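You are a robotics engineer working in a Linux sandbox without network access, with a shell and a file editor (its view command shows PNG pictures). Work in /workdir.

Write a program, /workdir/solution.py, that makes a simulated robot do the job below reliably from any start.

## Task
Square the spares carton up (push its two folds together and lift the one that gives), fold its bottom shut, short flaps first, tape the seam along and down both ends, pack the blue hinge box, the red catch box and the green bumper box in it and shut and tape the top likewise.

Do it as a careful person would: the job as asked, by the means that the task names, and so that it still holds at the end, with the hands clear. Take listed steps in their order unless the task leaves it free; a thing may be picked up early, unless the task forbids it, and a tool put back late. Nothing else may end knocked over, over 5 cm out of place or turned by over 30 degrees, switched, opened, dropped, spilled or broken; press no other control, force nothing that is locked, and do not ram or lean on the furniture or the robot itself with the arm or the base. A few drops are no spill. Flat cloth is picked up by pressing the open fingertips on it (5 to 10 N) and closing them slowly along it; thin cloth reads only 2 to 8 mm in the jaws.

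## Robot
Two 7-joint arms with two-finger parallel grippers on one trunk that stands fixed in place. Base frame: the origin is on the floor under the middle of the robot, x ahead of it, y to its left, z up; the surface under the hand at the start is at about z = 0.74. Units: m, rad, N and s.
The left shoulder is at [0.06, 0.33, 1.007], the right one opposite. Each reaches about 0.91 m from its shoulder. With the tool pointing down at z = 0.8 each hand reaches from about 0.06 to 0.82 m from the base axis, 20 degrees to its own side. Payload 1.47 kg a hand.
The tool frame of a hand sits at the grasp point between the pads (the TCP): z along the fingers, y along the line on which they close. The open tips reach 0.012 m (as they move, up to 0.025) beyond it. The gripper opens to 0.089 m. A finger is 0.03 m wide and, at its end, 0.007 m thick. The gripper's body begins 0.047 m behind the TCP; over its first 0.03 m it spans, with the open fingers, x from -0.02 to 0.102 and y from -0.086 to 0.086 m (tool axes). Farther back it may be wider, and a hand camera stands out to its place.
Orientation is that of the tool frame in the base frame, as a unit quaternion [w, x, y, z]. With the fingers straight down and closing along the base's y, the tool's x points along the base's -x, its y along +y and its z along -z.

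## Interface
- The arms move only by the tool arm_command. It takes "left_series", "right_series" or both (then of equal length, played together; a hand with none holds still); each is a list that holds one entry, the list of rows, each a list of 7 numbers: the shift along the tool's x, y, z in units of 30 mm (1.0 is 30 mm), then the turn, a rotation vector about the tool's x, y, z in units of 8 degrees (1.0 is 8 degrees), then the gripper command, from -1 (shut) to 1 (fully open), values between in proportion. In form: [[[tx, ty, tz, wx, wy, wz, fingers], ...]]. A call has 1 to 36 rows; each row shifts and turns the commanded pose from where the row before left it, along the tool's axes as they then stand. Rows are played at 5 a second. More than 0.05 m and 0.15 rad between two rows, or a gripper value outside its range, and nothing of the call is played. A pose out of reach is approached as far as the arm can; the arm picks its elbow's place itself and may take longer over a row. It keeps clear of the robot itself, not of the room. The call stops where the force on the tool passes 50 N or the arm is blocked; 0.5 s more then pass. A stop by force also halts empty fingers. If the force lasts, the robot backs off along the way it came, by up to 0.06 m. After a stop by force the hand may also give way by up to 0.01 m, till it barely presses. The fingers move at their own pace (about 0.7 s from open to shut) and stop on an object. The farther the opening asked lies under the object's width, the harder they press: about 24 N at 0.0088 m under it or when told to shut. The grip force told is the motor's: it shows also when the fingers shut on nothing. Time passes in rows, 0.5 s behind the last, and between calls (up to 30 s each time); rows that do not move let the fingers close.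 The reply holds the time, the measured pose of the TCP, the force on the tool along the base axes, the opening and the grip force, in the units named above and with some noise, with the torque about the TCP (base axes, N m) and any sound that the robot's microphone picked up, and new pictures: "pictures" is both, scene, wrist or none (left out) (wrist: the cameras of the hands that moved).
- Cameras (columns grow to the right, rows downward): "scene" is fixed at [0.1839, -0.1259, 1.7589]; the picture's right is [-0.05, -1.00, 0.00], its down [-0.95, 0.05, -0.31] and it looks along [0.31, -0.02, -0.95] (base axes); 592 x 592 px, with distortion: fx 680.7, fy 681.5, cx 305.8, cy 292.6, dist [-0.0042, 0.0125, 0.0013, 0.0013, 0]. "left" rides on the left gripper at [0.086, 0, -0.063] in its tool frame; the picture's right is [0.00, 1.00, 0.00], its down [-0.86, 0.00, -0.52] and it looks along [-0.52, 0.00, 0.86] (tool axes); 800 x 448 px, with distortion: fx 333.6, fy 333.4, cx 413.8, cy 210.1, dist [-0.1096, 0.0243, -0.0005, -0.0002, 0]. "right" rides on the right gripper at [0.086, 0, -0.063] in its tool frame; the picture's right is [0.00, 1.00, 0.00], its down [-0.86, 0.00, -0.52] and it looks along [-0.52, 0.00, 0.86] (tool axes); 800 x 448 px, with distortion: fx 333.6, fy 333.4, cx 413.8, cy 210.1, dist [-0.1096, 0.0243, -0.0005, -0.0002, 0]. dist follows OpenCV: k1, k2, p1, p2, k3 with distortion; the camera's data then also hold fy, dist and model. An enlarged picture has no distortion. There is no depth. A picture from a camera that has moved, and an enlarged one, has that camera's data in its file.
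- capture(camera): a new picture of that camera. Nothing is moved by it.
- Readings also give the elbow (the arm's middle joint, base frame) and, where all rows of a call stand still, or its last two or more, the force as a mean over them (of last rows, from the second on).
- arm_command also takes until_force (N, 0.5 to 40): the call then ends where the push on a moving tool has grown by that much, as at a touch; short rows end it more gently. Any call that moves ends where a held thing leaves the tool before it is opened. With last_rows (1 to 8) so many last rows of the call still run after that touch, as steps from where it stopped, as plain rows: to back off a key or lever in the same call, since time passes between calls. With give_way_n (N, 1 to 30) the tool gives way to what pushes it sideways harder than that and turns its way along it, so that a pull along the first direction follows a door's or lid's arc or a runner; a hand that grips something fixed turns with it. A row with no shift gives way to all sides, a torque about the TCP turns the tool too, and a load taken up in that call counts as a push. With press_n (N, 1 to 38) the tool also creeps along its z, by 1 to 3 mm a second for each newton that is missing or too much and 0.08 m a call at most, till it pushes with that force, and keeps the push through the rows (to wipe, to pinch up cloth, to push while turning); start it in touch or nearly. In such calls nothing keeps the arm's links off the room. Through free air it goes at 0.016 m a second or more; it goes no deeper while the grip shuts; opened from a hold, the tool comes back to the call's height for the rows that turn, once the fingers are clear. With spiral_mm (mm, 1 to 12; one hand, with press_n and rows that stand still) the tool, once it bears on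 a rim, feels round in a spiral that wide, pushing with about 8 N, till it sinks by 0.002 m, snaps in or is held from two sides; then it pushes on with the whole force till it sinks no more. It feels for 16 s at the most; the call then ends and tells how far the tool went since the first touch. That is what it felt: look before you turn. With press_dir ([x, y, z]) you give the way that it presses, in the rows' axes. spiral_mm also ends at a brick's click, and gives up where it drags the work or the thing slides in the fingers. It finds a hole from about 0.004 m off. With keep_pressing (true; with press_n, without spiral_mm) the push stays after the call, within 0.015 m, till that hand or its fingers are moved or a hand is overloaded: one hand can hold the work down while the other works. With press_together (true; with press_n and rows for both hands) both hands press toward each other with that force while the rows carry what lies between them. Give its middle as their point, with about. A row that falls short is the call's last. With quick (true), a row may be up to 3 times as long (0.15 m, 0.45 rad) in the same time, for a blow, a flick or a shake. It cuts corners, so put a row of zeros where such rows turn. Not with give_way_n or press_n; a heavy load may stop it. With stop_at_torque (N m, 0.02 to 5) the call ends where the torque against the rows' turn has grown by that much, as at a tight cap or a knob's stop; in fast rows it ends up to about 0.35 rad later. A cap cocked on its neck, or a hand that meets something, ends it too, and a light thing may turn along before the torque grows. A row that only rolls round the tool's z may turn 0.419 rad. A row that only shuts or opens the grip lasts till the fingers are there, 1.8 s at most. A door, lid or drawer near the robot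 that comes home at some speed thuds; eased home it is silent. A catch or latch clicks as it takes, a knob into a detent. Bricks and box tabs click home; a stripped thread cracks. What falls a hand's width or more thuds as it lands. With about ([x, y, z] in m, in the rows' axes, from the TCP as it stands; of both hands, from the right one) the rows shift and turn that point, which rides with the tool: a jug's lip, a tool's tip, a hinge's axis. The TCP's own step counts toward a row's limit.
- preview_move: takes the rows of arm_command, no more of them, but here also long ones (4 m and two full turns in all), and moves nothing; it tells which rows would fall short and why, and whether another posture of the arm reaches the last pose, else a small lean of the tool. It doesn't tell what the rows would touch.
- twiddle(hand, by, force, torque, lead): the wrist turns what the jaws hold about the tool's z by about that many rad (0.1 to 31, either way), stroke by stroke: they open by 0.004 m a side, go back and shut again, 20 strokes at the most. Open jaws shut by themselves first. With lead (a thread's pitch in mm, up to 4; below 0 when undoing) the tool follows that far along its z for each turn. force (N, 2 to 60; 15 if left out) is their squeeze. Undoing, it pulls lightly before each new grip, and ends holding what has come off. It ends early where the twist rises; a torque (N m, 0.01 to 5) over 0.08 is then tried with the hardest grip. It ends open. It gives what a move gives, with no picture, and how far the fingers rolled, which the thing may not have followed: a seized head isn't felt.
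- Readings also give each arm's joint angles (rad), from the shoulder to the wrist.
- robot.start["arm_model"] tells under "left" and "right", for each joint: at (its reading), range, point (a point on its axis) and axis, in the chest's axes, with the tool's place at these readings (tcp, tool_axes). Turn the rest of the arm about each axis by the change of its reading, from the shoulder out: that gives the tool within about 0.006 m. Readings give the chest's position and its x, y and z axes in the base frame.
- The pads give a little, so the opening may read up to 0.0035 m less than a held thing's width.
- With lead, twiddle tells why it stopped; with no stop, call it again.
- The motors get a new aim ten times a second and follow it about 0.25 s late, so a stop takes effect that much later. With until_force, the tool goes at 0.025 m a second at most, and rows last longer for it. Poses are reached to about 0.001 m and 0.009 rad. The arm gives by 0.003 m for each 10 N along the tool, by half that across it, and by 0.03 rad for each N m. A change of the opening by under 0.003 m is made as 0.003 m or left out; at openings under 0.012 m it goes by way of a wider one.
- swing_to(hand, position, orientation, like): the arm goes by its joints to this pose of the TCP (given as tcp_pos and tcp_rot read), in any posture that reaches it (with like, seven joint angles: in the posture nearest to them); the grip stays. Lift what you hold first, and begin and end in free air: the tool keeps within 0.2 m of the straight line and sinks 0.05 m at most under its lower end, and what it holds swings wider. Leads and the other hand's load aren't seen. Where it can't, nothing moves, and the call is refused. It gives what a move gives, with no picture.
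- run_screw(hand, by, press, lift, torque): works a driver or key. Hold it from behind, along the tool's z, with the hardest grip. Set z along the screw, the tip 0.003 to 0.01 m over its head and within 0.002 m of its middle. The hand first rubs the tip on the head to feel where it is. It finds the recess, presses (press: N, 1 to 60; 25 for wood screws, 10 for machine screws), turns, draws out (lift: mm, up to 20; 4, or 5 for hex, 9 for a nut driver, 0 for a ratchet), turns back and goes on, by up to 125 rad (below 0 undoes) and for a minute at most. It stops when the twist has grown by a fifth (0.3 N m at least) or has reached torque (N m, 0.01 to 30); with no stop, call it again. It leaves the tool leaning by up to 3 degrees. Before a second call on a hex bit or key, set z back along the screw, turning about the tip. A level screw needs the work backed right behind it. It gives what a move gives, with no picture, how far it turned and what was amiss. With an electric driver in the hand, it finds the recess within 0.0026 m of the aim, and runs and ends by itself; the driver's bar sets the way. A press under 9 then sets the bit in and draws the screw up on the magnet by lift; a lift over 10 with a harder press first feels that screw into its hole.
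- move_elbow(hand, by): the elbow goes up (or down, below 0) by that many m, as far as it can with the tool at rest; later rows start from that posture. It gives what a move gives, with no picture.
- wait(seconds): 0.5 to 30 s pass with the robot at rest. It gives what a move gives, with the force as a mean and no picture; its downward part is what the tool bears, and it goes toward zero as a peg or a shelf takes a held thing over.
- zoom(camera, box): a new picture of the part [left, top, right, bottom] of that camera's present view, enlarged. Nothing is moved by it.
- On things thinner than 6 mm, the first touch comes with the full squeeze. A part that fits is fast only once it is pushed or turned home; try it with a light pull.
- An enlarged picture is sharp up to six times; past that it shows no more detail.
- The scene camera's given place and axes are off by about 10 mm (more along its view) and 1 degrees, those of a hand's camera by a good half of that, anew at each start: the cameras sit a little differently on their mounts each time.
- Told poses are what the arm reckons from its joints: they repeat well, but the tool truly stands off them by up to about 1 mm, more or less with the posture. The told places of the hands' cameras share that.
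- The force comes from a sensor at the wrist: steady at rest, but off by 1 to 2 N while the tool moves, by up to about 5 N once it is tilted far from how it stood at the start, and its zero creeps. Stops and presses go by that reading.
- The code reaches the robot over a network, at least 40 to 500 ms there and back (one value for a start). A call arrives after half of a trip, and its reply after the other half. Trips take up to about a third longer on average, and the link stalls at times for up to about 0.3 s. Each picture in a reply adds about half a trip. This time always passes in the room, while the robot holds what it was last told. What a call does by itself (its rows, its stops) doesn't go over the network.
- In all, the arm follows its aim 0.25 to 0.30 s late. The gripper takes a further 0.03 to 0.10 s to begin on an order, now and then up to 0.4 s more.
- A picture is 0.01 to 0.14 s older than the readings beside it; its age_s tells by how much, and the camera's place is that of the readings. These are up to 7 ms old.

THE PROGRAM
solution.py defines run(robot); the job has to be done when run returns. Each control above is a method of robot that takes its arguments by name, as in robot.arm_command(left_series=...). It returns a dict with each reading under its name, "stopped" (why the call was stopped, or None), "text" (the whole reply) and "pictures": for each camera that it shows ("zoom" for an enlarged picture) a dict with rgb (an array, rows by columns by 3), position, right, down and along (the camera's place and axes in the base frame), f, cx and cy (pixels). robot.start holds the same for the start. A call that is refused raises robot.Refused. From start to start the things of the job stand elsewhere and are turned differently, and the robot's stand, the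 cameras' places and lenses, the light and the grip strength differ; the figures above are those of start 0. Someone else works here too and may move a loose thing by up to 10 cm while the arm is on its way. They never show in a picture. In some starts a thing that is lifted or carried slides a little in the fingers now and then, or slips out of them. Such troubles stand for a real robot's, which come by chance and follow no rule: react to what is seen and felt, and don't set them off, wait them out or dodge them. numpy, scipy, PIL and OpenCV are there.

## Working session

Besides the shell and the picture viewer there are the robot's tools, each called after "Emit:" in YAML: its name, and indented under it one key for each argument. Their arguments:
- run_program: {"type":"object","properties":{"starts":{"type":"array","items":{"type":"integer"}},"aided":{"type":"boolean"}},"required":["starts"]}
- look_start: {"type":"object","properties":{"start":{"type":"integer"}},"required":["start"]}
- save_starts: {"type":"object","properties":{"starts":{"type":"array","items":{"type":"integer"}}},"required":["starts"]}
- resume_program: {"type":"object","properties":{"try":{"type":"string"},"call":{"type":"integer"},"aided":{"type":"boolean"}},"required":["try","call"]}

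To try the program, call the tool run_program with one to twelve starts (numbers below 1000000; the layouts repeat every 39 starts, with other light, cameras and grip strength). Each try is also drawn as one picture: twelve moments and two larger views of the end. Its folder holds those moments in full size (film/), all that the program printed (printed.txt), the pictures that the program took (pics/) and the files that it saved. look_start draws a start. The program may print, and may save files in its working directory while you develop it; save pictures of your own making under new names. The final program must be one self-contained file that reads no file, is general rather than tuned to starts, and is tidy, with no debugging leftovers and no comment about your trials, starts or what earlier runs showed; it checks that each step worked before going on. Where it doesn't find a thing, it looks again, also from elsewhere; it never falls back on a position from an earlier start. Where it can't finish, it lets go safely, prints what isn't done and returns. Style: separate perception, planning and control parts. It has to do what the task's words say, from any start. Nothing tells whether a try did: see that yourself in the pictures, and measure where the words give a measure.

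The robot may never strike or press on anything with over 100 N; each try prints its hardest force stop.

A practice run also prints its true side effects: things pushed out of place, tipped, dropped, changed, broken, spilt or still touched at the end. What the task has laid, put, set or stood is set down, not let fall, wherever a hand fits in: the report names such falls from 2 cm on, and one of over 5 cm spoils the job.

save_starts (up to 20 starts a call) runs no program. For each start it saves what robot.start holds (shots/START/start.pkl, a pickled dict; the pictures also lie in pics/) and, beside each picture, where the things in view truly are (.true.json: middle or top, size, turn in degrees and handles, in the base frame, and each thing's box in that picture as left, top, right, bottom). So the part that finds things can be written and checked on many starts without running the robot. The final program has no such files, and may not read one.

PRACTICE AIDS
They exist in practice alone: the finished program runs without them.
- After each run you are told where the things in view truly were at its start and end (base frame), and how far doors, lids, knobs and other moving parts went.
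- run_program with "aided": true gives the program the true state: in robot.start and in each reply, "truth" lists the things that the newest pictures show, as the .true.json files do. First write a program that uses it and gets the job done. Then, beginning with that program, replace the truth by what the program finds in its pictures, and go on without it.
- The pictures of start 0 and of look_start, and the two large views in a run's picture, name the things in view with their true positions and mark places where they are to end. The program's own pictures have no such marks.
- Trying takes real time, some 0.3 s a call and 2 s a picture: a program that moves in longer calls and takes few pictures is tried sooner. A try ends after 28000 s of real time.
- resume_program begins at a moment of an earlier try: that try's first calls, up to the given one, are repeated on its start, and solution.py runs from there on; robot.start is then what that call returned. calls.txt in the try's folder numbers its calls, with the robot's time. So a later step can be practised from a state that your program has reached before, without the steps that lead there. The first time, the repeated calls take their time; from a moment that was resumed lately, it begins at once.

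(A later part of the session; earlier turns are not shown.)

```bash
cd /workdir; sed -n 331,650p prog/p4_job.py
```

```text
        arms.push({hand: [(-Z, 3.0)] for hand in HANDS}, most=0.015)
        resting = dict(arms.aim)
        arms.push({hand: [(-SIDE[hand] * carton.along, 32.0), (-Z, 3.0)] for hand in HANDS}, most=0.06, free=free)
        squeeze = sum((resting[hand].p - arms.aim[hand].p) @ carton.along * SIDE[hand] - 0.012 for hand in HANDS) / 2
        lift = partial(lift_path, carton, parted(arms.aim, carton, squeeze))
        arms.move(lift(squeeze, np.radians([4, 7, 10])), speed=0.012)
        arms.move(lift(squeeze, np.radians([15, 25, 40])), speed=0.03)
        if (arms.forces()["right"] - free["right"]) @ carton.along < 11.0:  # more: it rises in one piece, still flat
            arms.move(lift(squeeze, np.radians([50, 60, 68])), speed=0.04)
            arms.move(lift(0.0, np.radians([55, 40, 30])), speed=0.08)
        else:
            arms.move(lift(0.0, np.radians([25, 10, 3])), speed=0.05)
        arms.move(parted({hand: arms.aim[hand] for hand in HANDS}, carton, 0.02))
        self.scene.see_carton(replace(carton, corner=rad(27)))

    def bend_past_square(self):
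        """Pushes the lifted fold over so far that the carton is square once it has sprung back."""
        arms, carton = self.arms, self.carton
        seats = on_folds(carton, carton.corner)
        apart = parted(seats, carton, 0.022)  # the right fingertip has to pass the overhanging fold
        self.go_over(apart)
        arms.move(shifted(apart, Z * 0.05), speed=0.1)
        arms.approach(together([apart, parted(seats, carton, 0.004)]))
        arms.push({hand: [(-SIDE[hand] * carton.along, 2.3)] for hand in HANDS}, most=0.025)
        carton = replace(carton, xy=carton.xy + sum(arms.aim[hand].p - seats[hand].p for hand in HANDS)[:2] / 2)
        self.scene.carton = replace(carton, corner=rad(85))
        arms.move(sweep(partial(on_folds, carton), carton.corner + rad(5), rad(108)), speed=0.045)
        arms.move({"left": [arms.aim["left"].moved(Z * up - carton.along * out)
                            for out, up in ((0.04, 0.04), (0.11, 0.08))]})
        arms.move({"right": [straddle(carton, corner, 0.003) for corner in np.radians([116, 124, 130, 135])]}, speed=0.04)
        arms.wait(3)
        arms.move({"right": [straddle(carton, corner, 0.0) for corner in np.radians([125, 115, 105, 95])]
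                   + [straddle(carton, corner, -0.006).moved(carton.along * 0.005) for corner in np.radians([85, 72])]},
                  speed=0.06)
        self.scene.see_carton()

    # ---- turning

    def bring_carton(self, stance):
        """Stands the carton at the place for taping."""
        for _ in range(6):
            if self.carton.is_at(replace(FOR_TAPING, stance=stance), 0.025, rad(7)):
                return
            self.carry(*next_carry(self.carton, stance))
        raise Failure(f"the carton could not be stood {stance}")

    def carry(self, goal, rolls):
        """Clamps the carton by its ends and sets it down as `goal`, the hands rolling from one angle to the other."""
        arms, carton = self.arms, self.carton
        touching = clamp(carton.middle, carton.heading, rolls[0])
        self.go_over(parted(touching, carton, 0.06))
        arms.move(shifted(parted(touching, carton, 0.06), Z * 0.03), speed=0.1)
        arms.approach(together([parted(touching, carton, distance) for distance in (0.03, 0.004)]))
        arms.push({hand: [(-SIDE[hand] * carton.along, 11.0)] for hand in HANDS}, most=0.025)
        spread = (arms.aim["right"].p - touching["right"].p) @ carton.along
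        arms.attempt(carry_path(carton, goal, rolls, spread), speed=0.1)
        held = {hand: arms.aim[hand] for hand in HANDS}
        lowest = clamp(goal.middle - Z * 0.008, goal.heading, rolls[1], spread)["left"].p[2]
        arms.attempt(shifted(held, Z * (lowest - held["left"].p[2])), speed=0.015, hold=0, until_force=2.5)
        outward = unit(held["right"].p - held["left"].p)
        arms.move({hand: arms.aim[hand].moved(SIDE[hand] * outward * 0.035) for hand in HANDS}, speed=0.05)
        self.scene.see_carton(goal)

    # ---- shutting and taping

    def seal(self, stance):
        """Folds the upper end shut and tapes it."""
        self.bring_carton(stance)
        if min(self.carton.flaps[[0, 2]]) > rad(55) and self.scene.see_tape():
            return
        for _ in range(3):
            if min(self.carton.flaps[[1, 3]]) < rad(82) and max(self.carton.flaps[[0, 2]]) < rad(20):
                self.fold_short_flaps()
        free = self.fold_long_flaps()
        self.pick_gun()
        self.tape(free)
        self.return_gun()
        if not self.scene.see_tape():
            raise Failure("the tape does not run along the seam and down both ends")

    def fold_short_flaps(self):
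        """Bends them far into the carton and holds them there, so that they spring back only to level."""
        arms, carton = self.arms, self.carton
        poses_at = partial(on_short_flaps, carton)
        first = min(carton.flaps[[1, 3]]) - rad(25)
        self.go_over(poses_at(first))
        arms.approach(poses_at(first))
        arms.move(sweep(poses_at, first, rad(149)), speed=0.05)
        arms.wait(15)
        arms.move(sweep(poses_at, rad(149), rad(65)), speed=0.08)
        self.scene.see_flaps(np.degrees(carton.flaps[:4]) * [1, 0, 1, 0] + [0, 85, 0, 85])

    def fold_long_flaps(self):
        """Folds them down, and leaves the left hand holding its one. Returns what the hands felt when free."""
        arms, carton = self.arms, self.carton
        poses_at = partial(on_long_flaps, carton)
        first = min(carton.flaps[[0, 2]]) - rad(22)
        behind = {hand: pose.backed(0.06) for hand, pose in poses_at(first).items()}
        self.go_over(behind)
        arms.move(behind)
        arms.approach(poses_at(first))
        free = arms.forces()
        if arms.touch(sweep(poses_at, first, max(first, rad(60))), force=13.0):
            arms.move(together([poses_at(first), behind]), speed=0.05)
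            raise Failure("the long flaps jammed")
        arms.move(sweep(poses_at, max(first, rad(60)), rad(93)), speed=0.04)
        arms.push({"right": [(-Z, 12.0)]}, most=0.02, free=free)
        nearer = sweep(partial(poses_at, radius=0.026), rad(25), rad(90))  # leaves the seam free for the gun
        arms.move({"left": sweep(poses_at, rad(90), rad(35))["left"] + nearer["left"]}, speed=0.06)
        arms.push({"left": [(-Z, 16.0)]}, most=0.03, free=free)
        arms.move({"right": sweep(poses_at, rad(90), rad(40))["right"]}, speed=0.08)
        self.hold_flap(free)
        self.scene.see_flaps([90, 90, 55, 90], hands=("right",))
        if self.carton.flaps[0] < rad(75):
            raise Failure("the left hand does not hold its flap down")
        return free

    def hold_flap(self, free):
        self.arms.push({"left": [(-Z, 20.0), (self.carton.across, 0.0)]}, most=0.03, free=free)

    def pick_gun(self):
        arms = self.arms
        for _ in range(4):
            if not self.scene.see_gun(above_gun(self.scene.gun)):
                continue
            gun = self.scene.gun
            pose = gun.place.then(GUN_HOLD).opened(GUN_GAP)
            arms.move({"right": pose.moved(Z * 0.05)})
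            if not arms.touch({"right": [pose, pose]}, force=5.0) and arms.grip("right", GUN_HANDLE_WIDTH):
                hold = self.scene.see_gun_hold()
                if hold and hold.is_near(GUN_HOLD, 0.008, rad(6)):
                    self.gun_home = self.gun_home or gun
                    arms.move({"right": arms.aim["right"].moved(Z * 0.10)}, speed=0.08)
                    return
            arms.release("right", GUN_GAP)
            arms.move({"right": pose.moved(Z * 0.10)})
        raise Failure("the tape gun could not be gripped")

    def return_gun(self):
        """Lays the gun where it came from, and makes sure that it lies there."""
        arms, scene, home = self.arms, self.scene, self.gun_home
        if "right" in arms.loads:
            if arms.aim["right"].p[2] > home.place.p[2] + 0.13:
                arms.travel({"right": carrying_pose(self.carton)})
            pose = home.place.then(scene.see_gun_hold() or GUN_HOLD)
            arms.travel({"right": pose.moved(Z * 0.10)})
            arms.move({"right": pose.moved(Z * 0.02)}, speed=0.08)
            arms.set_down("right", pose, GUN_GAP)
            arms.move({"right": arms.aim["right"].moved(Z * 0.08)})
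        elif self.carton.xy[1] < FOR_TURNING.xy[1] - 0.05:  # it has fallen: the hand needs room beside it
            scene.see_carton()
            self.carry(replace(FOR_TURNING, stance=self.carton.stance, flaps=self.carton.flaps), np.radians([15, 15]))
        scene.gun = home
        for _ in range(10):
            if not scene.see_gun(gun_overview(scene.gun)):
                continue
            if scene.gun.is_at(home, 0.03, rad(15)):
                self.gun_home = None
                return
            self.lead_gun(next(filter(arms.models["right"].follows, rescue_paths(scene.gun, home)), None))
        raise Failure("the tape gun could not be put back")

    def lead_gun(self, path):
        """Grips the handle of the fallen gun at the start of the path, and lets go of it at its end."""
        if not path:
            raise Failure("the tape gun lies out of reach")
        arms, start = self.arms, path[0].opened(GUN_GAP)
        self.go_over({"right": start})
        arms.touch({"right": [start, start]}, force=5.0)
        if arms.aim["right"].is_near(start, 0.01, 0.1) and arms.grip("right", GUN_HANDLE_WIDTH):
            arms.attempt({"right": path}, speed=0.08, spin=0.5)
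        arms.release("right", GUN_GAP)
        arms.attempt({"right": arms.aim["right"].backed(0.04)}, speed=0.08)

    def tape(self, free):
        """Tapes the seam with the gun in the right hand, then takes both hands off the carton."""
        arms = self.arms
        arms.travel({"right": carrying_pose(self.carton)})
        hold = self.checked_hold(GUN_HOLD)
        self.hold_flap(free)
        try:
            self.lay_tape(hold)
        finally:
            arms.rise(("right",), carrying_pose(self.carton).p[2], speed=0.06)
            arms.travel({"right": carrying_pose(self.carton)})
            arms.move({"left": arms.aim["left"].moved(Z * 0.04)}, speed=0.05)

    def checked_hold(self, last):
        """How the gun lies in the fingers now."""
        hold = self.scene.see_gun_hold(last)
        if not hold or not hold.is_near(GUN_HOLD, 0.025, rad(12)):
            raise Failure("the tape gun has slipped in the fingers")
        return hold

    def lay_tape(self, hold):
        """Rolls up the far end, along the seam and down the near end, and cuts the tape there."""
        arms, carton = self.arms, self.carton
        end = LENGTH / 2 + CARD + ROLLER_RADIUS

        def go(*stations, speed):
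            """Takes the roller through stations: along the seam, up from it, and the gun's tilt in degrees."""
            arms.move({"right": [taping_pose(carton, hold, along, up, rad(tilt)) for along, up, tilt in stations]},
                      speed=speed, spin=0.4)

        def press(way, force, give, free=None):
            """Presses the roller on the carton, and tells how far it had to go."""
            before = arms.aim["right"].p
            arms.push({"right": [(way, force)]}, most=0.035, free=free, give=give)
            return (arms.aim["right"].p - before) @ way

        go((-end - 0.015, 0.07, 20), speed=0.15)
        hold = self.checked_hold(hold)
        go((-end - 0.015, 0.0, 8), (-end - 0.012, -0.03, 2), (-end - 0.005, -0.044, 0), speed=0.08)
        wall = -end - 0.005 + press(carton.along, 5.8, 0.0015)
        felt = (arms.pose("right").then(hold.inverse()).apply(GUN_ROLLER) - carton.top) @ carton.along
        go((wall, -0.005, 6), speed=0.03)
        carton = replace(carton, xy=carton.xy + carton.along[:2] * np.clip(felt + end - 0.003, -0.008, 0.008))
        go((-end - 0.006, 0.0, 8), (-end - 0.006, 0.065, 20), (-0.089, 0.065, 20), speed=0.08)
        hold, free = self.checked_hold(hold), arms.forces()
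        go((-0.089, 0.014, 20), speed=0.04)  # the roller brings the right-hand flap down
        top = 0.014 - press(-Z, 10.0, 0.0006, free)
        go((-0.05, top, 27), (0.0, top, 38), speed=0.035)
        top -= press(-Z, 7.5, 0.0007, free)  # the gun gives more as it tilts
        go((0.05, top, 50), speed=0.035)
        top -= press(-Z, 6.2, 0.0009, free)
        go((0.094, top - 0.001, 58), speed=0.035)
        go((0.105, 0.018, 58), speed=0.05)
        hold = self.checked_hold(hold)
        go((end + 0.01, 0.012, 58), (end + 0.012, -0.008, 58), speed=0.05)
        wall = end + 0.012 - press(-carton.along, 6.0, 0.0009)
        go((wall, -0.043, 58), speed=0.03)
        go((end + 0.01, -0.042, 58), (end + 0.02, -0.04, 30), speed=0.05)  # tilted so, the blade meets the wall
        press(-carton.along, 4.0, 0.0009)
        go((end + 0.045, -0.02, 30), (end + 0.045, 0.07, 20), speed=0.08)

    # ---- packing

    def pack(self):
        for _ in range(12):
            if not self.scene.boxes:
                return
            self.bring_carton(UPRIGHT)
            if max(self.carton.flaps[[0, 2]]) > rad(-30):
                self.splay_long_flaps()
                continue
            # A box that lies on its side goes last, into the middle, where the short flaps pass over it.
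            colour = min(self.scene.boxes, key=lambda colour: self.scene.boxes[colour].size[2] > 0.039)
            self.park_boxes(lambda box: box.colour == colour and self.is_unhandy(box))
            self.step_aside("right")
            if len(self.scene.boxes) == 1:
                self.spread_boxes()
            self.pack_box(colour)
        raise Failure(f"these boxes are not in the carton: {', '.join(self.scene.boxes)}")

    def splay_long_flaps(self):
        """Bends them outward, to make room for the hand."""
        arms, carton = self.arms, self.carton
        poses_at = partial(inside_long_flaps, carton)
        first = max(carton.flaps[[0, 2]]) + rad(20)
        self.go_over(poses_at(first))
        arms.approach(poses_at(first))
        arms.move(sweep(poses_at, first, rad(-92)), speed=0.05)
        arms.wait(5)
        arms.move(sweep(poses_at, rad(-92), rad(-20)), speed=0.08)
        self.scene.see_flaps([-48, 0, -48, 0])

    def spread_boxes(self):
        """Pushes the first two boxes to the carton's ends."""
        arms, pose = self.arms, spreading_pose(self.carton)
        self.go_over({"left": pose})
        arms.move({"left": pose.moved(Z * 0.11)}, speed=0.06)
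        arms.approach({"left": pose}, force=4.0)
        arms.move({"left": [pose.opened(gap) for gap in (0.03, 0.045, 0.058, 0.068, 0.068)]})
        arms.release("left", 0.055)
        arms.move({"left": arms.aim["left"].moved(Z * 0.2)})

    def pack_box(self, colour):
        arms, scene = self.arms, self.scene
        grasp = packing_grasp(scene.boxes[colour], scene.obstacles(colour), arms.models)
        if not grasp:
            raise Failure(f"the {colour} box lies where it cannot be taken")
        if not self.pick_box(colour, grasp):
            return
        box = scene.boxes[colour]
        above, pose = packing_path(self.carton, grasp, box, SLOTS[-len(scene.boxes)])
        self.go_over({"left": above})
        arms.move({"left": above})
        if not arms.touch({"left": pose.moved(Z * 0.01)}, force=5.0):
            arms.touch({"left": pose.moved(-Z * 0.012)}, force=2.5, speed=0.015)
        if arms.aim["left"].p[2] > pose.p[2] + 0.02:
            arms.move({"left": above}, speed=0.06)
            raise Failure(f"the {colour} box did not go down to the carton's floor")
        arms.release("left", box.size[1] + 0.006)
        arms.move({"left": [arms.aim["left"].backed(0.03), above]}, speed=0.06)
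        flaps = self.carton.flaps
        views = scene.see_carton(views=scene.glance("left"))
        scene.carton = replace(self.carton, flaps=flaps)  # their angles do not show well from straight above
        if not shows_inside(views, self.carton, colour):
            raise Failure(f"the {colour} box is not seen in the carton")
        del scene.boxes[colour]


def run(robot):
    job = Job(robot)
    steps = job.steps()
    for i, (name, step) in enumerate(steps):
        try:
            job.persist(step)
        except Failure as failure:
            print(f"Stopped while {name}: {failure}. Not done: {', '.join(name for name, _ in steps[i:])}.")
            return
    print("The carton is packed, and taped at the bottom and the top.")
```

```bash
cd /workdir; cat prog/dev.py; cat tools/mk.py; cat tools/sm.sh tools/ls.sh; python3 tools/mk.py
```

```text
# ================= DEV HARNESS (not part of the final program) =================
import base64, pickle, time, traceback, os, functools, sys
from scipy.optimize import least_squares
LOGF = open('log.txt', 'w'); JLOG = open('joints.txt', 'w')
def log(*a): print(*a, file=LOGF, flush=True)
def f3(v, n=3): return '(' + ','.join(('%.' + str(n) + 'f') % x for x in v) + ')'
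def show(t):
    if isinstance(t, Carton): return f"{t.stance} {f3(t.xy,4)} h{math.degrees(t.heading):.1f} a{math.degrees(t.corner):.1f} {f3(np.degrees(t.flaps),0)}"
    if isinstance(t, Box): return f"{t.colour} {f3(t.xy,4)} h{math.degrees(t.heading):.1f}" + ('' if t.size == BOX_SIZES[t.colour] else ' ON SIDE')
    if isinstance(t, Gun): return f"gun {f3(t.place.p,4)} h{math.degrees(t.heading):.1f}" + ('' if t.stance == RIGHT_WAY_UP else ' ' + t.stance)
    if isinstance(t, Pose): return f"pose {f3(t.p,4)} z{f3(t.R[:,2])}"
    return str(t)
class Spy:
    def __init__(s, r, n, model):
        s._r = r; s.n = n; s.start = dict(r.start); s.Refused = r.Refused; s.job = None; s.truth = None
        if model: s.start.update(model)
    def __getattr__(s, name):
        def call(**k):
            try: r = getattr(s._r, name)(**k)
            except s.Refused as e: s.n += 1; log(f'[{s.n}] {name} REFUSED {e}'); raise
            s.n += 1; s.truth = r.get('truth')
            if name in ('capture', 'zoom'): return r
            B = np.c_[s.job.carton.along, s.job.carton.across, Z] if s.job and s.job.carton else np.eye(3)
            o = f"[{s.n}] {r['clock']:.0f}s " + (name if name != 'arm_command' else 'x%d' % len([v for kk, v in k.items() if 'series' in kk][0][0]))
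            for h in HANDS:
                F = B.T @ r[h + '_ft_force']
                if h + '_series' in k or norm(F) > 4 or k.get('hand') == h:
                    o += f" |{h[0]} F{f3(F,1)}"
                    if s.job and h + '_series' in k:
                        e = B.T @ (np.array(r[h + '_tcp_pos']) - s.job.arms.aim[h].p) * 1000
                        if norm(e) > 1.5: o += f" e{f3(e,0)}"
                        w, x, y, z = r[h + '_tcp_rot']; e = np.degrees(B.T @ rotation_vector(Rotation.from_quat([x, y, z, w]).as_matrix() @ s.job.arms.aim[h].R.T))
                        if norm(e) > .8: o += f" r{f3(e,1)}"
                    if r[h + '_gripper_force'] > 3 and r[h + '_finger_gap'] > .003: o += ' g%.1f' % (r[h + '_finger_gap'] * 1000) + '/%.0f' % r[h + '_gripper_force']
            odd = [l for l in r['text'].split('\n') if not l.startswith(('left_', 'right_', 'chest', 'clock', 'left joints', 'right joints'))]
            if odd: o += ' !! ' + ' '.join(odd).replace('approached as far as the arm can', '').replace('the force on the tool changed by as much as was asked', 'touch').split('; the commanded')[0][:160]
            if 'out of reach' in r['text'] or name in ('swing_to', 'move_elbow'): o += ''.join(f" {h[0]}q{f3(r[h + '_joint angles'],2)} el{f3(r[h + '_elbow'],2)}" for h in HANDS if h + ' hand out' in r['text'] or k.get('hand') == h)
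            log(o); JLOG.write(f"{s.n} " + ' '.join(f3(r[h + '_joint angles'],2) + f3(r[h + '_elbow'],2) for h in HANDS) + '\n'); JLOG.flush(); return r
        return call

def things(views):
    return {t['name']: t for v in views for t in (getattr(v, 'truth', None) or v.picture.get('truth') or [])}
def true_carton(views, guess):
    T = {k.replace('spares carton', '').strip(): t for k, t in things(views).items() if 'carton' in k}
    if guess is None or guess.stance == LYING and not guess.flaps.any():
        t = T['inside']; h = rad(t['yaw'])
        a = rad(T['left wall']['now']) if 'left wall' in T else (rad(180 - T['back wall']['now']) if 'back wall' in T else guess.corner)
        return Carton(LYING, np.array(t['top'][:2]) + .045 * level(h + pi / 2)[:2], h if guess is None else guess.heading + wrap(h - guess.heading), a)
    F = [t for k, t in T.items() if k.endswith('flap')]; P = np.array([t['pivot'] for t in F])
    def hinges(c): return np.array([w.middle + e * w.axes[:, 2] * w.half[2] for e in (1, -1) for w in c.walls()])
    def res(v):
        H = hinges(guess.with_parameters(np.r_[v, guess.flaps])); d = P[:, None] - H[None]
        return np.r_[d[np.arange(len(P)), np.linalg.norm(d, axis=2).argmin(1)].ravel(), 1e-3 * (v[3] - guess.corner)]
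    v0 = guess.parameters()[:4].copy(); v0[:2] += (P.mean(0) - guess.middle)[:2] * (len(P) == 8)
    r = least_squares(res, v0); c = guess.with_parameters(np.r_[r.x, guess.flaps]); fl = guess.flaps.copy()
    for t, i in zip(F, np.linalg.norm(P[:, None] - hinges(c)[None], axis=2).argmin(1)): fl[i] = rad(t['now'])
    if abs(r.fun).max() > .004: log('   truth misfit', len(P), abs(r.fun).max())
    return replace(c, flaps=fl)
def true_box(views, colour):
    t = [t for k, t in things(views).items() if k.startswith(colour) and 'box' in k]
    if t and t[0]['tilt'] > 3: log('   box tilted', t[0])
    return Box(colour, np.array(t[0]['centre'][:2]), rad(t[0]['yaw']), BOX_SIZES[colour]) if t else None
def true_gun(views):
    t = next((t for k, t in things(views).items() if 'tape gun' in k), None)
    return Gun.lying(np.array(t['centre'][:2]), rad(t['yaw']), [RIGHT_WAY_UP, ON_EDGE, UPSIDE_DOWN][round(t['tilt'] / 90)]) if t else None
def true_hold(view):
    t = next((t for k, t in things([view]).items() if 'tape gun' in k), None); p, R = view.tool.p, view.tool.R
    if not t: return None
    c = R.T @ (np.array(t['centre']) - p); h = R.T @ (np.array(t['handles'][0]) - p)
    v = GUN_HOLD.R.T @ Y; u = c - h; u = unit(u - v * (u @ v)); G = np.c_[u, v, np.cross(u, v)]
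    return Pose(-G.T @ c, G.T)

SPY = None
COUNT = {}
def enc(o):
    if isinstance(o, (Carton, Box, Gun, Pose, Grasp, Camera, TableEdges)): return ('@', type(o).__name__, {k: enc(v) for k, v in o.__dict__.items()})
    if isinstance(o, dict): return {k: enc(v) for k, v in o.items()}
    if isinstance(o, list): return [enc(v) for v in o]
    return o
def dec(o):
    if isinstance(o, tuple) and len(o) == 3 and isinstance(o[0], str) and o[0] == '@': return globals()[o[1]](**{k: v for k, v in dec(o[2]).items() if k != 'side'})
    if isinstance(o, dict): return {k: dec(v) for k, v in o.items()}
    if isinstance(o, list): return [dec(v) for v in o]
    return o
def keep(tag, views, **more):
    os.makedirs('looks', exist_ok=True)
    for v in views:
        f = f"looks/v{v.picture['n']:04d}.pkl"
        if not os.path.exists(f): pickle.dump(dict(v.picture, rgb=cv2.imencode('.png', v.picture['rgb'])[1], tool=enc(v.tool)), open(f, 'wb'))
    pickle.dump(dict(tag=tag, more=enc(more), views=[v.picture['n'] for v in views], cameras=enc(SPY.job.scene.cameras)),
                open(f'looks/{SPY.n:04d}_{tag}_{len(os.listdir("looks"))}.pkl', 'wb'))
_picture = Arms.picture
def picture(self, hand):
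    p = _picture(self, hand); return dict(p, truth=self.robot.truth, hand=hand, n=self.robot.n)
Arms.picture = picture
def diff(a, b):
    if b is None or a is None: return ''
    if isinstance(a, Carton):
        return f" ERR {f3(np.c_[a.along, a.across][:2].T @ (a.xy - b.xy) * 1000, 1)} h{math.degrees(wrap(a.heading - b.heading)):.1f} a{math.degrees(a.corner - b.corner):.1f} true{f3(np.degrees(b.flaps[:4]), 0)}"
    if isinstance(a, Box): return f" ERR {f3((a.xy - b.xy) * 1000, 1)} h{math.degrees(wrap(a.heading - b.heading, pi)):.1f}"
    if isinstance(a, Gun): return f" ERR {f3((a.xy - b.xy) * 1000, 1)} h{math.degrees(wrap(a.heading - b.heading)):.1f} {b.stance * (b.stance != a.stance)}"
    return f" ERR {f3((a.p - b.p) * 1000, 1)} r{f3(np.degrees(rotation_vector(a.R @ b.R.T)), 1)}"
def watched(name, truth):
    f = globals()[name]
    def g(views, *a, **k):
        t0 = time.process_time(); r = f(views, *a, **k); dt = time.process_time() - t0
        vs = list(views) if isinstance(views, (list, tuple)) else [views]
        if not vs: return r
        o = f"{show(r[0])} s={r[1]:.2f}" if isinstance(r, tuple) else str(r if not isinstance(r, list) else np.round(r, 3))
        if things(vs) and truth:
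            try: o += diff(r[0], truth(vs, r[0], *a, **k))
            except Exception as e: o += f' (no truth {e!r})'
        log(f'  >> {name}[{len(vs)}] {o} {dt:.1f}s'); keep(name, vs, args=list(a), kw=k, result=r[0] if isinstance(r, tuple) else r); return r
    globals()[name] = g
watched('find_flat_carton', lambda v, r, *a: true_carton(v, r))
watched('find_carton', lambda v, r, *a: true_carton(v[-1:], replace(r, flaps=r.flaps + 1e-9)))
watched('find_box', lambda v, r, colour, c: true_box(v, colour))
watched('find_gun', lambda v, r: true_gun(v))
watched('find_gun_hold', lambda v, r, *a: true_hold(v[0]))
watched('find_box_again', lambda v, r, box: true_box(v, box.colour))
for _n in ('find_tape', 'shows_inside', 'find_table_edges'): watched(_n, None)

def pack_state(job):
    return dict(job=enc({k: v for k, v in job.__dict__.items() if k not in ('arms', 'scene')}), aim=enc(job.arms.aim), loads=job.arms.loads,
                scene=enc({k: v for k, v in job.scene.__dict__.items() if k != 'arms'}), n=job.arms.robot.n,
                model={k: job.arms.robot.start[k] for k in ('arm_model', 'chest position', 'chest axes')})
def where(e): return '>'.join(f.name for f in traceback.extract_tb(e.__traceback__) if f.name not in ('g', 'run', 'persist'))
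def traced(name, f):
    @functools.wraps(f)
    def g(self, *a, **k):
        if name == 'let_go':
            e = sys.exc_info()[1]; log('!!!! RETRY', repr(e), where(e)); print('retry @%d' % SPY.n, e, '|', where(e)); snap(self, .3)
            SPY.retries += 1
            if SPY.retries > DEV['retries']: raise KeyboardInterrupt
        COUNT[name, str(a[:1])[:14]] = COUNT.get((name, str(a[:1])[:14]), 0) + 1
        if COUNT[name, str(a[:1])[:14]] > 5 + DEV['retries'] and name not in ('lead_gun', 'park_boxes', 'bring_carton', 'put_box'): print('loop in', name); raise KeyboardInterrupt
        log(f'-- {name}', *[show(x) for x in a if not isinstance(x, (dict, list)) and not callable(x)], f'@{self.arms.robot.n}')
        pickle.dump(pack_state(self), open(f'states/{self.arms.robot.n:04d}.pkl', 'wb'))
        return f(self, *a, **k)
    return g
os.makedirs('states', exist_ok=True)
for _n, _f in list(vars(Job).items()):
    if callable(_f) and not _n.startswith('_') and _n not in ('steps', 'persist', 'go_over', 'is_unhandy', 'step_aside', 'hold_flap', 'hover_at_box', 'hover', 'free_grasp', 'find_parking'): setattr(Job, _n, traced(_n, _f))
def snap(job, half=.22, at=None):
    if not job.carton: return
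    r = job.arms.robot; cam = dict(position=np.array([.184, -.126, 1.759]), right=np.array([-.05, -1, 0]), down=np.array([-.95, .05, -.31]), along=np.array([.31, -.02, -.95]))
    if 'scene' in r.start.get('pictures', {}): cam = {k: np.array(r.start['pictures']['scene'][k]) for k in cam}
    d = (job.carton.middle if at is None else at) - cam['position']; z = d @ cam['along']; k = min(half * 680 / z, 295)
    u = np.clip(300 + 680 * (d @ cam['right']) / z, k, 592 - k); v = np.clip(296 + 680 * (d @ cam['down']) / z, k, 592 - k)
    r.zoom(camera='scene', box=[int(u - k), int(v - k), int(u + k), int(v + k)])
    log('   snap', ' '.join(f"{''.join(w[:2] if i == 0 else w[0] for i, w in enumerate(t['name'].split()[2:]))}={t['now']:.0f}" for t in r.truth or [] if 'now' in t),
        *[f"{t['name'][:3]}{f3(np.c_[job.carton.along, job.carton.across, Z].T @ (np.array(t['centre']) - on_table(job.carton.xy)))}y{(t['yaw'] - math.degrees(job.carton.heading)) % 180:.0f}t{t['tilt']:.0f}" for t in r.truth or [] if t['name'].endswith(' box') and norm(np.array(t['centre'][:2]) - job.carton.xy) < .15])
def run(robot):
    global SPY
    st = pickle.loads(base64.b64decode(DEV['state'])) if DEV['state'] else None
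    SPY = spy = Spy(robot, st['n'] if st else 0, st and st['model']); job = Job(spy); spy.job = job; spy.retries = 0; t0 = time.process_time()
    if st: job.__dict__.update(dec(st['job'])); job.arms.aim = dec(st['aim']); job.arms.loads = st['loads']; job.scene.__dict__.update(dec(st['scene']))
    try:
        if 'experiment' in globals(): experiment(job)
        else:
            for i, (name, step) in list(enumerate(job.steps()))[DEV['first']:DEV['last']]:
                log(f'==== step {i} {name} @{spy.n}'); job.persist(step)
        log('FINISHED'); print('finished @%d' % spy.n)
    except KeyboardInterrupt: log('FAILED too many retries')
    except Exception as e:
        log('FAILED', ''.join(traceback.format_exception(e)[-4:]) if not isinstance(e, Failure) else repr(e) + ' in ' + where(e))
        print('FAILED', repr(e), where(e))
        try: snap(job, .3)
        except Exception: pass
    pickle.dump(pack_state(job), open(f'states/{spy.n:04d}.pkl', 'wb')); log('end @%d cpu %.0f' % (spy.n, time.process_time() - t0))
#!/usr/bin/env python3
"""mk.py final | mk.py [-t] [-s TRY:CALL] [-f first] [-l last] [-x exp.py]"""
import sys,argparse,base64,glob,os,py_compile
os.chdir('/workdir')
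src=''.join(open(f).read() for f in sorted(glob.glob('prog/p[0-9]*.py')))
if sys.argv[1:]!=['final']:
    a=argparse.ArgumentParser(); a.add_argument('-r',type=int,default=6); a.add_argument('-s'); a.add_argument('-f',type=int,default=0); a.add_argument('-l',type=int,default=99); a.add_argument('-x'); a=a.parse_args()
    st=None
    if a.s:
        t,n=a.s.split(':'); st=base64.b64encode(open(glob.glob(f'runs/{t}*/states/{int(n):04d}.pkl')[0],'rb').read()).decode()
    src+=f"\nDEV={dict(retries=a.r,state=st,first=a.f,last=a.l)!r}\n"+open('prog/dev.py').read()+(open(a.x).read() if a.x else '')
open('solution.py','w').write(src); py_compile.compile('solution.py',doraise=True); print('built',len(src.split('\n')))
# sm.sh run : tape lengths (mm down each end) per try + table edges + parking places
cd /workdir; python3 tools/tp.py $1 | awk '{print $2, gsub(/#/,"",$(NF-1))*2+2, gsub(/#/,"",$NF)*2+2}' | paste - - | paste - -
#!/bin/bash
# summary of a run: steps with time, perception results, oddities
d=$(ls -d runs/${1:-}* | tail -1)
awk '/^\[/{t=$2} /^--|^====|>>|!!!!|FAILED|REFUSED/{print t, $0; next} /!!|swing_to/{ if ($0 !~ /heard: (rip|snap)/ && $0 !~ /hand\): touch/) print }' $d/log.txt | grep -v -E "${2:-^$}" | sed -E 's/Grasp\(hand=.(l|r)[a-z]*., turn=([-0-9.]{1,4})[0-9]*, lean=([0-9.]{4})[0-9]*, depth=[0-9.]*\)/\1 t\2 l\3/; s/np.float64\(([-0-9.]{1,5})[0-9]*\)/\1/g' | cut -c1-190
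built 2287
```

Emit:
run_program:
  starts: [120,153,154,155,161]

```text
start 120: the program ran to its end; ended at 974 s after 400 calls; force stops 0; side effects: none; picture: runs/079_start120/film.png
truly, at the start (base frame, m): spares carton middle [0.593, 0.01, 0.742], turned -78.0 degrees; blue hinge box middle [0.466, 0.181, 0.758], turned 81.0 degrees; spares carton inside top [0.55, 0.001, 0.813], turned -78.0 degrees; red catch box middle [0.74, 0.273, 0.759], turned -170.0 degrees; green bumper box middle [0.799, 0.096, 0.754], turned -101.0 degrees; spares carton back bottom flap middle [0.538, -0.144, 0.751], turned to 0.0 degrees (shut 90.0, open 0.0); spares carton front bottom flap middle [0.509, -0.007, 0.742], turned to 0.0 degrees (shut 90.0, open 0.0); spares carton left bottom flap middle [0.507, 0.023, 0.748], turned to 0.0 degrees (shut 90.0, open 0.0); spares carton back wall middle [0.622, -0.127, 0.751], turned to 178.0 degrees (shut 90.0, open 0.0); spares carton left wall middle [0.587, 0.04, 0.748], turned to 2.0 degrees (shut 90.0, open 0.0); spares carton back top flap middle [0.707, -0.109, 0.751], turned to 0.0 degrees (shut 90.0, open 0.0); spares carton front top flap middle [0.678, 0.028, 0.742], turned to 0.0 degrees (shut 90.0, open 0.0); spares carton left top flap middle [0.668, 0.057, 0.748], turned to 0.0 degrees (shut 90.0, open 0.0)
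truly, at the end (base frame, m): spares carton middle [0.492, -0.222, 0.792], turned -128.0 degrees; spares carton right top flap middle [0.394, -0.231, 0.839], turned to 90.0 degrees (shut 90.0, open 0.0); spares carton right wall middle [0.372, -0.259, 0.792], turned to 88.9 degrees (shut 90.0, open 0.0); spares carton front top flap middle [0.464, -0.2, 0.843], turned to 90.3 degrees (shut 90.0, open 0.0); spares carton back top flap middle [0.405, -0.158, 0.843], turned to 90.3 degrees (shut 90.0, open 0.0); spares carton left top flap middle [0.475, -0.127, 0.839], turned to 90.0 degrees (shut 90.0, open 0.0); spares carton back wall middle [0.377, -0.136, 0.792], turned to 91.1 degrees (shut 90.0, open 0.0); spares carton left wall middle [0.497, -0.098, 0.792], turned to 88.9 degrees (shut 90.0, open 0.0); red tape gun middle [0.69, -0.518, 0.769], turned 4.0 degrees
truly, parts that move: spares carton back bottom flap turns from 90 (shut) to 0 (open) degrees: 0 at the start, 0 to 90.4 on the way, 90 at the end; spares carton front bottom flap turns from 90 (shut) to 0 (open) degrees: 0 at the start, 0 to 90.3 on the way, 90 at the end; spares carton left bottom flap turns from 90 (shut) to 0 (open) degrees: 0 at the start, 0 to 145.2 on the way, 89.7 at the end; spares carton back wall turns from 90 (shut) to 0 (open) degrees: 178 at the start, 45 to 178 on the way, 91.1 at the end; spares carton left wall turns from 90 (shut) to 0 (open) degrees: 2 at the start, 2 to 135 on the way, 88.9 at the end; spares carton back top flap turns from 90 (shut) to 0 (open) degrees: 0 at the start, -88.5 to 90.3 on the way, 90.3 at the end; spares carton front top flap turns from 90 (shut) to 0 (open) degrees: 0 at the start, -88.5 to 90.4 on the way, 90.3 at the end; spares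 carton left top flap turns from 90 (shut) to 0 (open) degrees: 0 at the start, 0 to 140.9 on the way, 90 at the end
finished @400

start 153: the program ran to its end; ended at 1004 s after 424 calls; force stops 0; side effects: none; picture: runs/079_start153/film.png
truly, at the start (base frame, m): spares carton middle [0.481, -0.029, 0.742], turned -140.0 degrees; blue hinge box middle [0.673, 0.141, 0.758], turned -5.0 degrees; spares carton inside top [0.452, 0.005, 0.813], turned -140.0 degrees; red catch box middle [0.588, 0.272, 0.759], turned -119.0 degrees; green bumper box middle [0.701, 0.024, 0.754], turned -83.0 degrees; spares carton back wall middle [0.375, -0.12, 0.751], turned to 178.0 degrees (shut 90.0, open 0.0); spares carton back top flap middle [0.431, -0.186, 0.751], turned to 0.0 degrees (shut 90.0, open 0.0); spares carton front top flap middle [0.537, -0.095, 0.742], turned to 0.0 degrees (shut 90.0, open 0.0); spares carton left wall middle [0.504, -0.01, 0.748], turned to 2.0 degrees (shut 90.0, open 0.0); spares carton left top flap middle [0.558, -0.073, 0.748], turned to 0.0 degrees (shut 90.0, open 0.0); spares carton back bottom flap middle [0.319, -0.054, 0.751], turned to 0.0 degrees (shut 90.0, open 0.0); spares carton front bottom flap middle [0.425, 0.036, 0.742], turned to 0.0 degrees (shut 90.0, open 0.0); spares carton left bottom flap middle [0.451, 0.053, 0.748], turned to 0.0 degrees (shut 90.0, open 0.0)
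truly, at the end (base frame, m): spares carton middle [0.514, -0.235, 0.792], turned -127.0 degrees; spares carton right top flap middle [0.416, -0.244, 0.839], turned to 89.7 degrees (shut 90.0, open 0.0); spares carton right wall middle [0.394, -0.273, 0.792], turned to 89.0 degrees (shut 90.0, open 0.0); spares carton front top flap middle [0.486, -0.213, 0.843], turned to 90.0 degrees (shut 90.0, open 0.0); spares carton back top flap middle [0.427, -0.171, 0.843], turned to 90.0 degrees (shut 90.0, open 0.0); spares carton left top flap middle [0.497, -0.14, 0.839], turned to 89.7 degrees (shut 90.0, open 0.0); spares carton back wall middle [0.399, -0.149, 0.792], turned to 91.0 degrees (shut 90.0, open 0.0); red tape gun middle [0.671, -0.503, 0.769], turned 12.0 degrees; spares carton left wall middle [0.518, -0.111, 0.792], turned to 89.0 degrees (shut 90.0, open 0.0)
truly, parts that move: spares carton back wall turns from 90 (shut) to 0 (open) degrees: 178 at the start, 45 to 178 on the way, 91 at the end; spares carton back top flap turns from 90 (shut) to 0 (open) degrees: 0 at the start, -88.7 to 90.1 on the way, 90 at the end; spares carton front top flap turns from 90 (shut) to 0 (open) degrees: 0 at the start, -88.1 to 90.3 on the way, 90 at the end; spares carton left wall turns from 90 (shut) to 0 (open) degrees: 2 at the start, 2 to 135 on the way, 89 at the end; spares carton left top flap turns from 90 (shut) to 0 (open) degrees: 0 at the start, 0 to 140.8 on the way, 89.7 at the end; spares carton back bottom flap turns from 90 (shut) to 0 (open) degrees: 0 at the start, 0 to 90.3 on the way, 90 at the end; spares carton front bottom flap turns from 90 (shut) to 0 (open) degrees: 0 at the start, -0.2 to 90.3 on the way, 90 at the end; spares carton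 left bottom flap turns from 90 (shut) to 0 (open) degrees: 0 at the start, 0 to 140.1 on the way, 89.7 at the end
finished @424

start 154: the program ran to its end; ended at 1042 s after 468 calls; force stops 0; side effects: none; picture: runs/079_start154/film.png
truly, at the start (base frame, m): blue hinge box middle [0.648, 0.106, 0.758], turned -29.0 degrees; spares carton inside top [0.54, -0.122, 0.813], turned -126.0 degrees; red catch box middle [0.488, 0.076, 0.759], turned -25.0 degrees; green bumper box middle [0.819, 0.142, 0.754], turned -94.0 degrees; spares carton back top flap middle [0.562, -0.312, 0.751], turned to 0.0 degrees (shut 90.0, open 0.0); spares carton back wall middle [0.492, -0.261, 0.751], turned to 178.0 degrees (shut 90.0, open 0.0); red tape gun middle [0.605, -0.43, 0.769], turned -7.0 degrees; spares carton front top flap middle [0.645, -0.2, 0.742], turned to 0.0 degrees (shut 90.0, open 0.0); spares carton back bottom flap middle [0.423, -0.21, 0.751], turned to 0.0 degrees (shut 90.0, open 0.0); spares carton right bottom flap middle [0.408, -0.236, 0.744], turned to -0.0 degrees (shut 90.0, open 0.0); spares carton left top flap middle [0.66, -0.173, 0.748], turned to 0.0 degrees (shut 90.0, open 0.0); spares carton left wall middle [0.594, -0.124, 0.748], turned to 2.0 degrees (shut 90.0, open 0.0); spares carton front bottom flap middle [0.506, -0.097, 0.742], turned to 0.0 degrees (shut 90.0, open 0.0); spares carton left bottom flap middle [0.527, -0.075, 0.748], turned to 0.0 degrees (shut 90.0, open 0.0); leaflet middle [0.909, -0.165, 0.873], turned -90.0 degrees
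truly, at the end (base frame, m): spares carton middle [0.431, -0.045, 0.861], turned -102.0 degrees; blue hinge box middle [0.649, 0.319, 0.758], turned 10.0 degrees; spares carton inside top [0.501, -0.061, 0.906], turned -102.0 degrees; red catch box middle [0.483, 0.318, 0.759], turned 145.0 degrees; green bumper box middle [0.739, 0.243, 0.754], turned -35.0 degrees; spares carton left bottom flap middle [0.516, 0.005, 0.905], turned to 94.7 degrees (shut 90.0, open 0.0); spares carton back bottom flap middle [0.544, -0.069, 0.934], turned to 53.1 degrees (shut 90.0, open 0.0); spares carton front bottom flap middle [0.459, -0.051, 0.934], turned to 52.4 degrees (shut 90.0, open 0.0); spares carton left wall middle [0.523, 0.039, 0.861], turned to 90.3 degrees (shut 90.0, open 0.0); spares carton right bottom flap middle [0.487, -0.125, 0.91], turned to 87.2 degrees (shut 90.0, open 0.0); spares carton right wall middle [0.48, -0.16, 0.861], turned to 90.3 degrees (shut 90.0, open 0.0); spares carton back wall middle [0.572, -0.075, 0.861], turned to 89.7 degrees (shut 90.0, open 0.0); spares carton left top flap middle [0.523, 0.039, 0.779], turned to 0.7 degrees (shut 90.0, open 0.0); spares carton right top flap middle [0.479, -0.16, 0.779], turned to -0.0 degrees (shut 90.0, open 0.0); spares carton back top flap middle [0.571, -0.075, 0.775], turned to 1.3 degrees (shut 90.0, open 0.0); spares carton front top flap middle [0.431, -0.045, 0.775], turned to 0.5 degrees (shut 90.0, open 0.0)
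truly, parts that move: spares carton back top flap turns from 90 (shut) to 0 (open) degrees: 0 at the start, 0 to 3.7 on the way, 1.3 at the end; spares carton back wall turns from 90 (shut) to 0 (open) degrees: 178 at the start, 45 to 178 on the way, 89.7 at the end; spares carton front top flap turns from 90 (shut) to 0 (open) degrees: 0 at the start, -2.5 to 0.9 on the way, 0.5 at the end; spares carton back bottom flap turns from 90 (shut) to 0 (open) degrees: 0 at the start, 0 to 90.4 on the way, 53.1 at the end; spares carton right bottom flap turns from 90 (shut) to 0 (open) degrees: -0 at the start, -0 to 139.8 on the way, 87.2 at the end; spares carton left top flap turns from 90 (shut) to 0 (open) degrees: 0 at the start, 0 to 0.8 on the way, 0.7 at the end; spares carton left wall turns from 90 (shut) to 0 (open) degrees: 2 at the start, 2 to 135 on the way, 90.3 at the end; spares carton front bottom flap turns from 90 (shut) to 0 (open) degrees: 0 at the start, -0.1 to 90.3 on the way, 52.4 at the end
retry @23 a hand lost what it held | square_carton>park_boxes><genexpr>>park_box>put_box>go_over>go_over>travel
retry @194 a hand lost what it held | seal>tape>lay_tape>go>move
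retry @271 the right arm found no way (it found no way there; nothing moved) | seal>pick_gun>see_gun>go_over>travel>swing
retry @350 the right arm found no way (it found no way there; nothing moved) | seal>pick_gun>see_gun>go_over>travel>swing
retry @426 the right arm found no way (it found no way there; nothing moved) | seal>pick_gun>see_gun>go_over>travel>swing
FAILED Failure('the right arm found no way (it found no way there; nothing moved)') seal>pick_gun>see_gun>go_over>travel>swing

start 155: the program ran to its end; ended at 1058 s after 477 calls; force stops 0; side effects: none; picture: runs/079_start155/film.png
truly, at the start (base frame, m): blue hinge box middle [0.531, 0.051, 0.758], turned -76.0 degrees; spares carton inside top [0.567, -0.149, 0.813], turned 171.0 degrees; red catch box middle [0.763, 0.186, 0.759], turned 103.0 degrees; green bumper box middle [0.683, 0.07, 0.754], turned 123.0 degrees; spares carton back top flap middle [0.409, -0.258, 0.751], turned to 0.0 degrees (shut 90.0, open 0.0); spares carton back wall middle [0.422, -0.172, 0.751], turned to 178.0 degrees (shut 90.0, open 0.0); spares carton right wall middle [0.392, -0.168, 0.744], turned to 2.0 degrees (shut 90.0, open 0.0); spares carton back bottom flap middle [0.435, -0.087, 0.751], turned to 0.0 degrees (shut 90.0, open 0.0); spares carton front top flap middle [0.547, -0.279, 0.742], turned to 0.0 degrees (shut 90.0, open 0.0); spares carton left top flap middle [0.578, -0.28, 0.748], turned to 0.0 degrees (shut 90.0, open 0.0); spares carton left wall middle [0.59, -0.198, 0.748], turned to 2.0 degrees (shut 90.0, open 0.0); spares carton front bottom flap middle [0.574, -0.108, 0.742], turned to 0.0 degrees (shut 90.0, open 0.0); spares carton left bottom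 flap middle [0.603, -0.117, 0.748], turned to 0.0 degrees (shut 90.0, open 0.0); red tape gun middle [0.602, -0.5, 0.769], turned 28.0 degrees
truly, at the end (base frame, m): spares carton middle [0.511, -0.238, 0.792], turned -127.0 degrees; blue hinge box middle [0.494, -0.138, 0.765], turned -39.0 degrees; spares carton inside top [0.453, -0.195, 0.748], turned -127.0 degrees; red catch box middle [0.403, -0.253, 0.766], turned 142.0 degrees; spares carton right top flap middle [0.412, -0.248, 0.839], turned to 90.0 degrees (shut 90.0, open 0.0); spares carton right wall middle [0.391, -0.277, 0.792], turned to 89.0 degrees (shut 90.0, open 0.0); spares carton front top flap middle [0.482, -0.217, 0.843], turned to 90.2 degrees (shut 90.0, open 0.0); spares carton back top flap middle [0.423, -0.175, 0.843], turned to 90.3 degrees (shut 90.0, open 0.0); spares carton right bottom flap middle [0.412, -0.248, 0.745], turned to 89.7 degrees (shut 90.0, open 0.0); spares carton left top flap middle [0.493, -0.143, 0.839], turned to 90.0 degrees (shut 90.0, open 0.0); red tape gun middle [0.603, -0.502, 0.769], turned 22.0 degrees; spares carton back wall middle [0.395, -0.153, 0.792], turned to 91.0 degrees (shut 90.0, open 0.0); spares carton front bottom flap middle [0.482, -0.217, 0.742], turned to 90.0 degrees (shut 90.0, open 0.0); spares carton back bottom flap middle [0.423, -0.175, 0.742], turned to 90.0 degrees (shut 90.0, open 0.0); spares carton left wall middle [0.514, -0.114, 0.792], turned to 89.0 degrees (shut 90.0, open 0.0); spares carton left bottom flap middle [0.493, -0.143, 0.745], turned to 89.7 degrees (shut 90.0, open 0.0)
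truly, parts that move: spares carton back top flap turns from 90 (shut) to 0 (open) degrees: 0 at the start, -89 to 90.3 on the way, 90.3 at the end; spares carton back wall turns from 90 (shut) to 0 (open) degrees: 178 at the start, 45.8 to 178 on the way, 91 at the end; spares carton right wall turns from 90 (shut) to 0 (open) degrees: 2 at the start, 2 to 134.2 on the way, 89 at the end; spares carton back bottom flap turns from 90 (shut) to 0 (open) degrees: 0 at the start, 0 to 90.3 on the way, 90 at the end; spares carton front top flap turns from 90 (shut) to 0 (open) degrees: 0 at the start, -86.3 to 90.3 on the way, 90.2 at the end; spares carton left top flap turns from 90 (shut) to 0 (open) degrees: 0 at the start, 0 to 140.8 on the way, 90 at the end; spares carton left wall turns from 90 (shut) to 0 (open) degrees: 2 at the start, 2 to 134.2 on the way, 89 at the end; spares carton front bottom flap turns from 90 (shut) to 0 (open) degrees: 0 at the start, -0.1 to 90.3 on the way, 90 at the end
retry @331 a hand lost what it held | pack>pack_box>go_over>go_over>travel
finished @477

start 161: the program ran to its end; ended at 1198 s after 489 calls; force stops 0; side effects: none; picture: runs/079_start161/film.png
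truly, at the start (base frame, m): spares carton middle [0.595, -0.088, 0.742], turned -104.0 degrees; blue hinge box middle [0.663, 0.1, 0.758], turned -59.0 degrees; spares carton inside top [0.552, -0.077, 0.813], turned -104.0 degrees; red catch box middle [0.77, 0.173, 0.759], turned 117.0 degrees; green bumper box middle [0.652, 0.214, 0.754], turned -99.0 degrees; spares carton back bottom flap middle [0.478, -0.203, 0.751], turned to 0.0 degrees (shut 90.0, open 0.0); spares carton back wall middle [0.562, -0.224, 0.751], turned to 178.0 degrees (shut 90.0, open 0.0); spares carton front bottom flap middle [0.511, -0.067, 0.742], turned to 0.0 degrees (shut 90.0, open 0.0); spares carton left bottom flap middle [0.522, -0.039, 0.748], turned to 0.0 degrees (shut 90.0, open 0.0); spares carton left wall middle [0.602, -0.059, 0.748], turned to 2.0 degrees (shut 90.0, open 0.0); spares carton back top flap middle [0.646, -0.244, 0.751], turned to 0.0 degrees (shut 90.0, open 0.0); spares carton front top flap middle [0.679, -0.108, 0.742], turned to 0.0 degrees (shut 90.0, open 0.0); spares carton left top flap middle [0.682, -0.078, 0.748], turned to 0.0 degrees (shut 90.0, open 0.0)
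truly, at the end (base frame, m): spares carton middle [0.493, -0.22, 0.792], turned -128.0 degrees; red catch box middle [0.388, -0.234, 0.766], turned 142.0 degrees; spares carton right top flap middle [0.394, -0.229, 0.839], turned to 90.0 degrees (shut 90.0, open 0.0); spares carton right wall middle [0.373, -0.257, 0.792], turned to 89.0 degrees (shut 90.0, open 0.0); spares carton front top flap middle [0.465, -0.198, 0.843], turned to 90.3 degrees (shut 90.0, open 0.0); spares carton back top flap middle [0.406, -0.156, 0.843], turned to 90.3 degrees (shut 90.0, open 0.0); spares carton right bottom flap middle [0.394, -0.229, 0.745], turned to 89.7 degrees (shut 90.0, open 0.0); spares carton left top flap middle [0.476, -0.125, 0.839], turned to 90.0 degrees (shut 90.0, open 0.0); spares carton back wall middle [0.378, -0.134, 0.792], turned to 91.0 degrees (shut 90.0, open 0.0); spares carton front bottom flap middle [0.465, -0.198, 0.742], turned to 90.0 degrees (shut 90.0, open 0.0); spares carton back bottom flap middle [0.406, -0.156, 0.742], turned to 90.0 degrees (shut 90.0, open 0.0); spares carton left wall middle [0.498, -0.096, 0.792], turned to 89.0 degrees (shut 90.0, open 0.0); spares carton left bottom flap middle [0.476, -0.125, 0.745], turned to 89.7 degrees (shut 90.0, open 0.0)
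truly, parts that move: spares carton back bottom flap turns from 90 (shut) to 0 (open) degrees: 0 at the start, 0 to 90.4 on the way, 90 at the end; spares carton back wall turns from 90 (shut) to 0 (open) degrees: 178 at the start, 45 to 178 on the way, 91 at the end; spares carton front bottom flap turns from 90 (shut) to 0 (open) degrees: 0 at the start, 0 to 90.3 on the way, 90 at the end; spares carton left bottom flap turns from 90 (shut) to 0 (open) degrees: 0 at the start, 0 to 141.2 on the way, 89.7 at the end; spares carton left wall turns from 90 (shut) to 0 (open) degrees: 2 at the start, 2 to 135 on the way, 89 at the end; spares carton back top flap turns from 90 (shut) to 0 (open) degrees: 0 at the start, -88.9 to 90.3 on the way, 90.3 at the end; spares carton front top flap turns from 90 (shut) to 0 (open) degrees: 0 at the start, -89 to 90.3 on the way, 90.3 at the end; spares carton left top flap turns from 90 (shut) to 0 (open) degrees: 0 at the start, 0 to 140.9 on the way, 90 at the end
retry @160 a hand lost what it held | seal>pick_gun>move
finished @489
```

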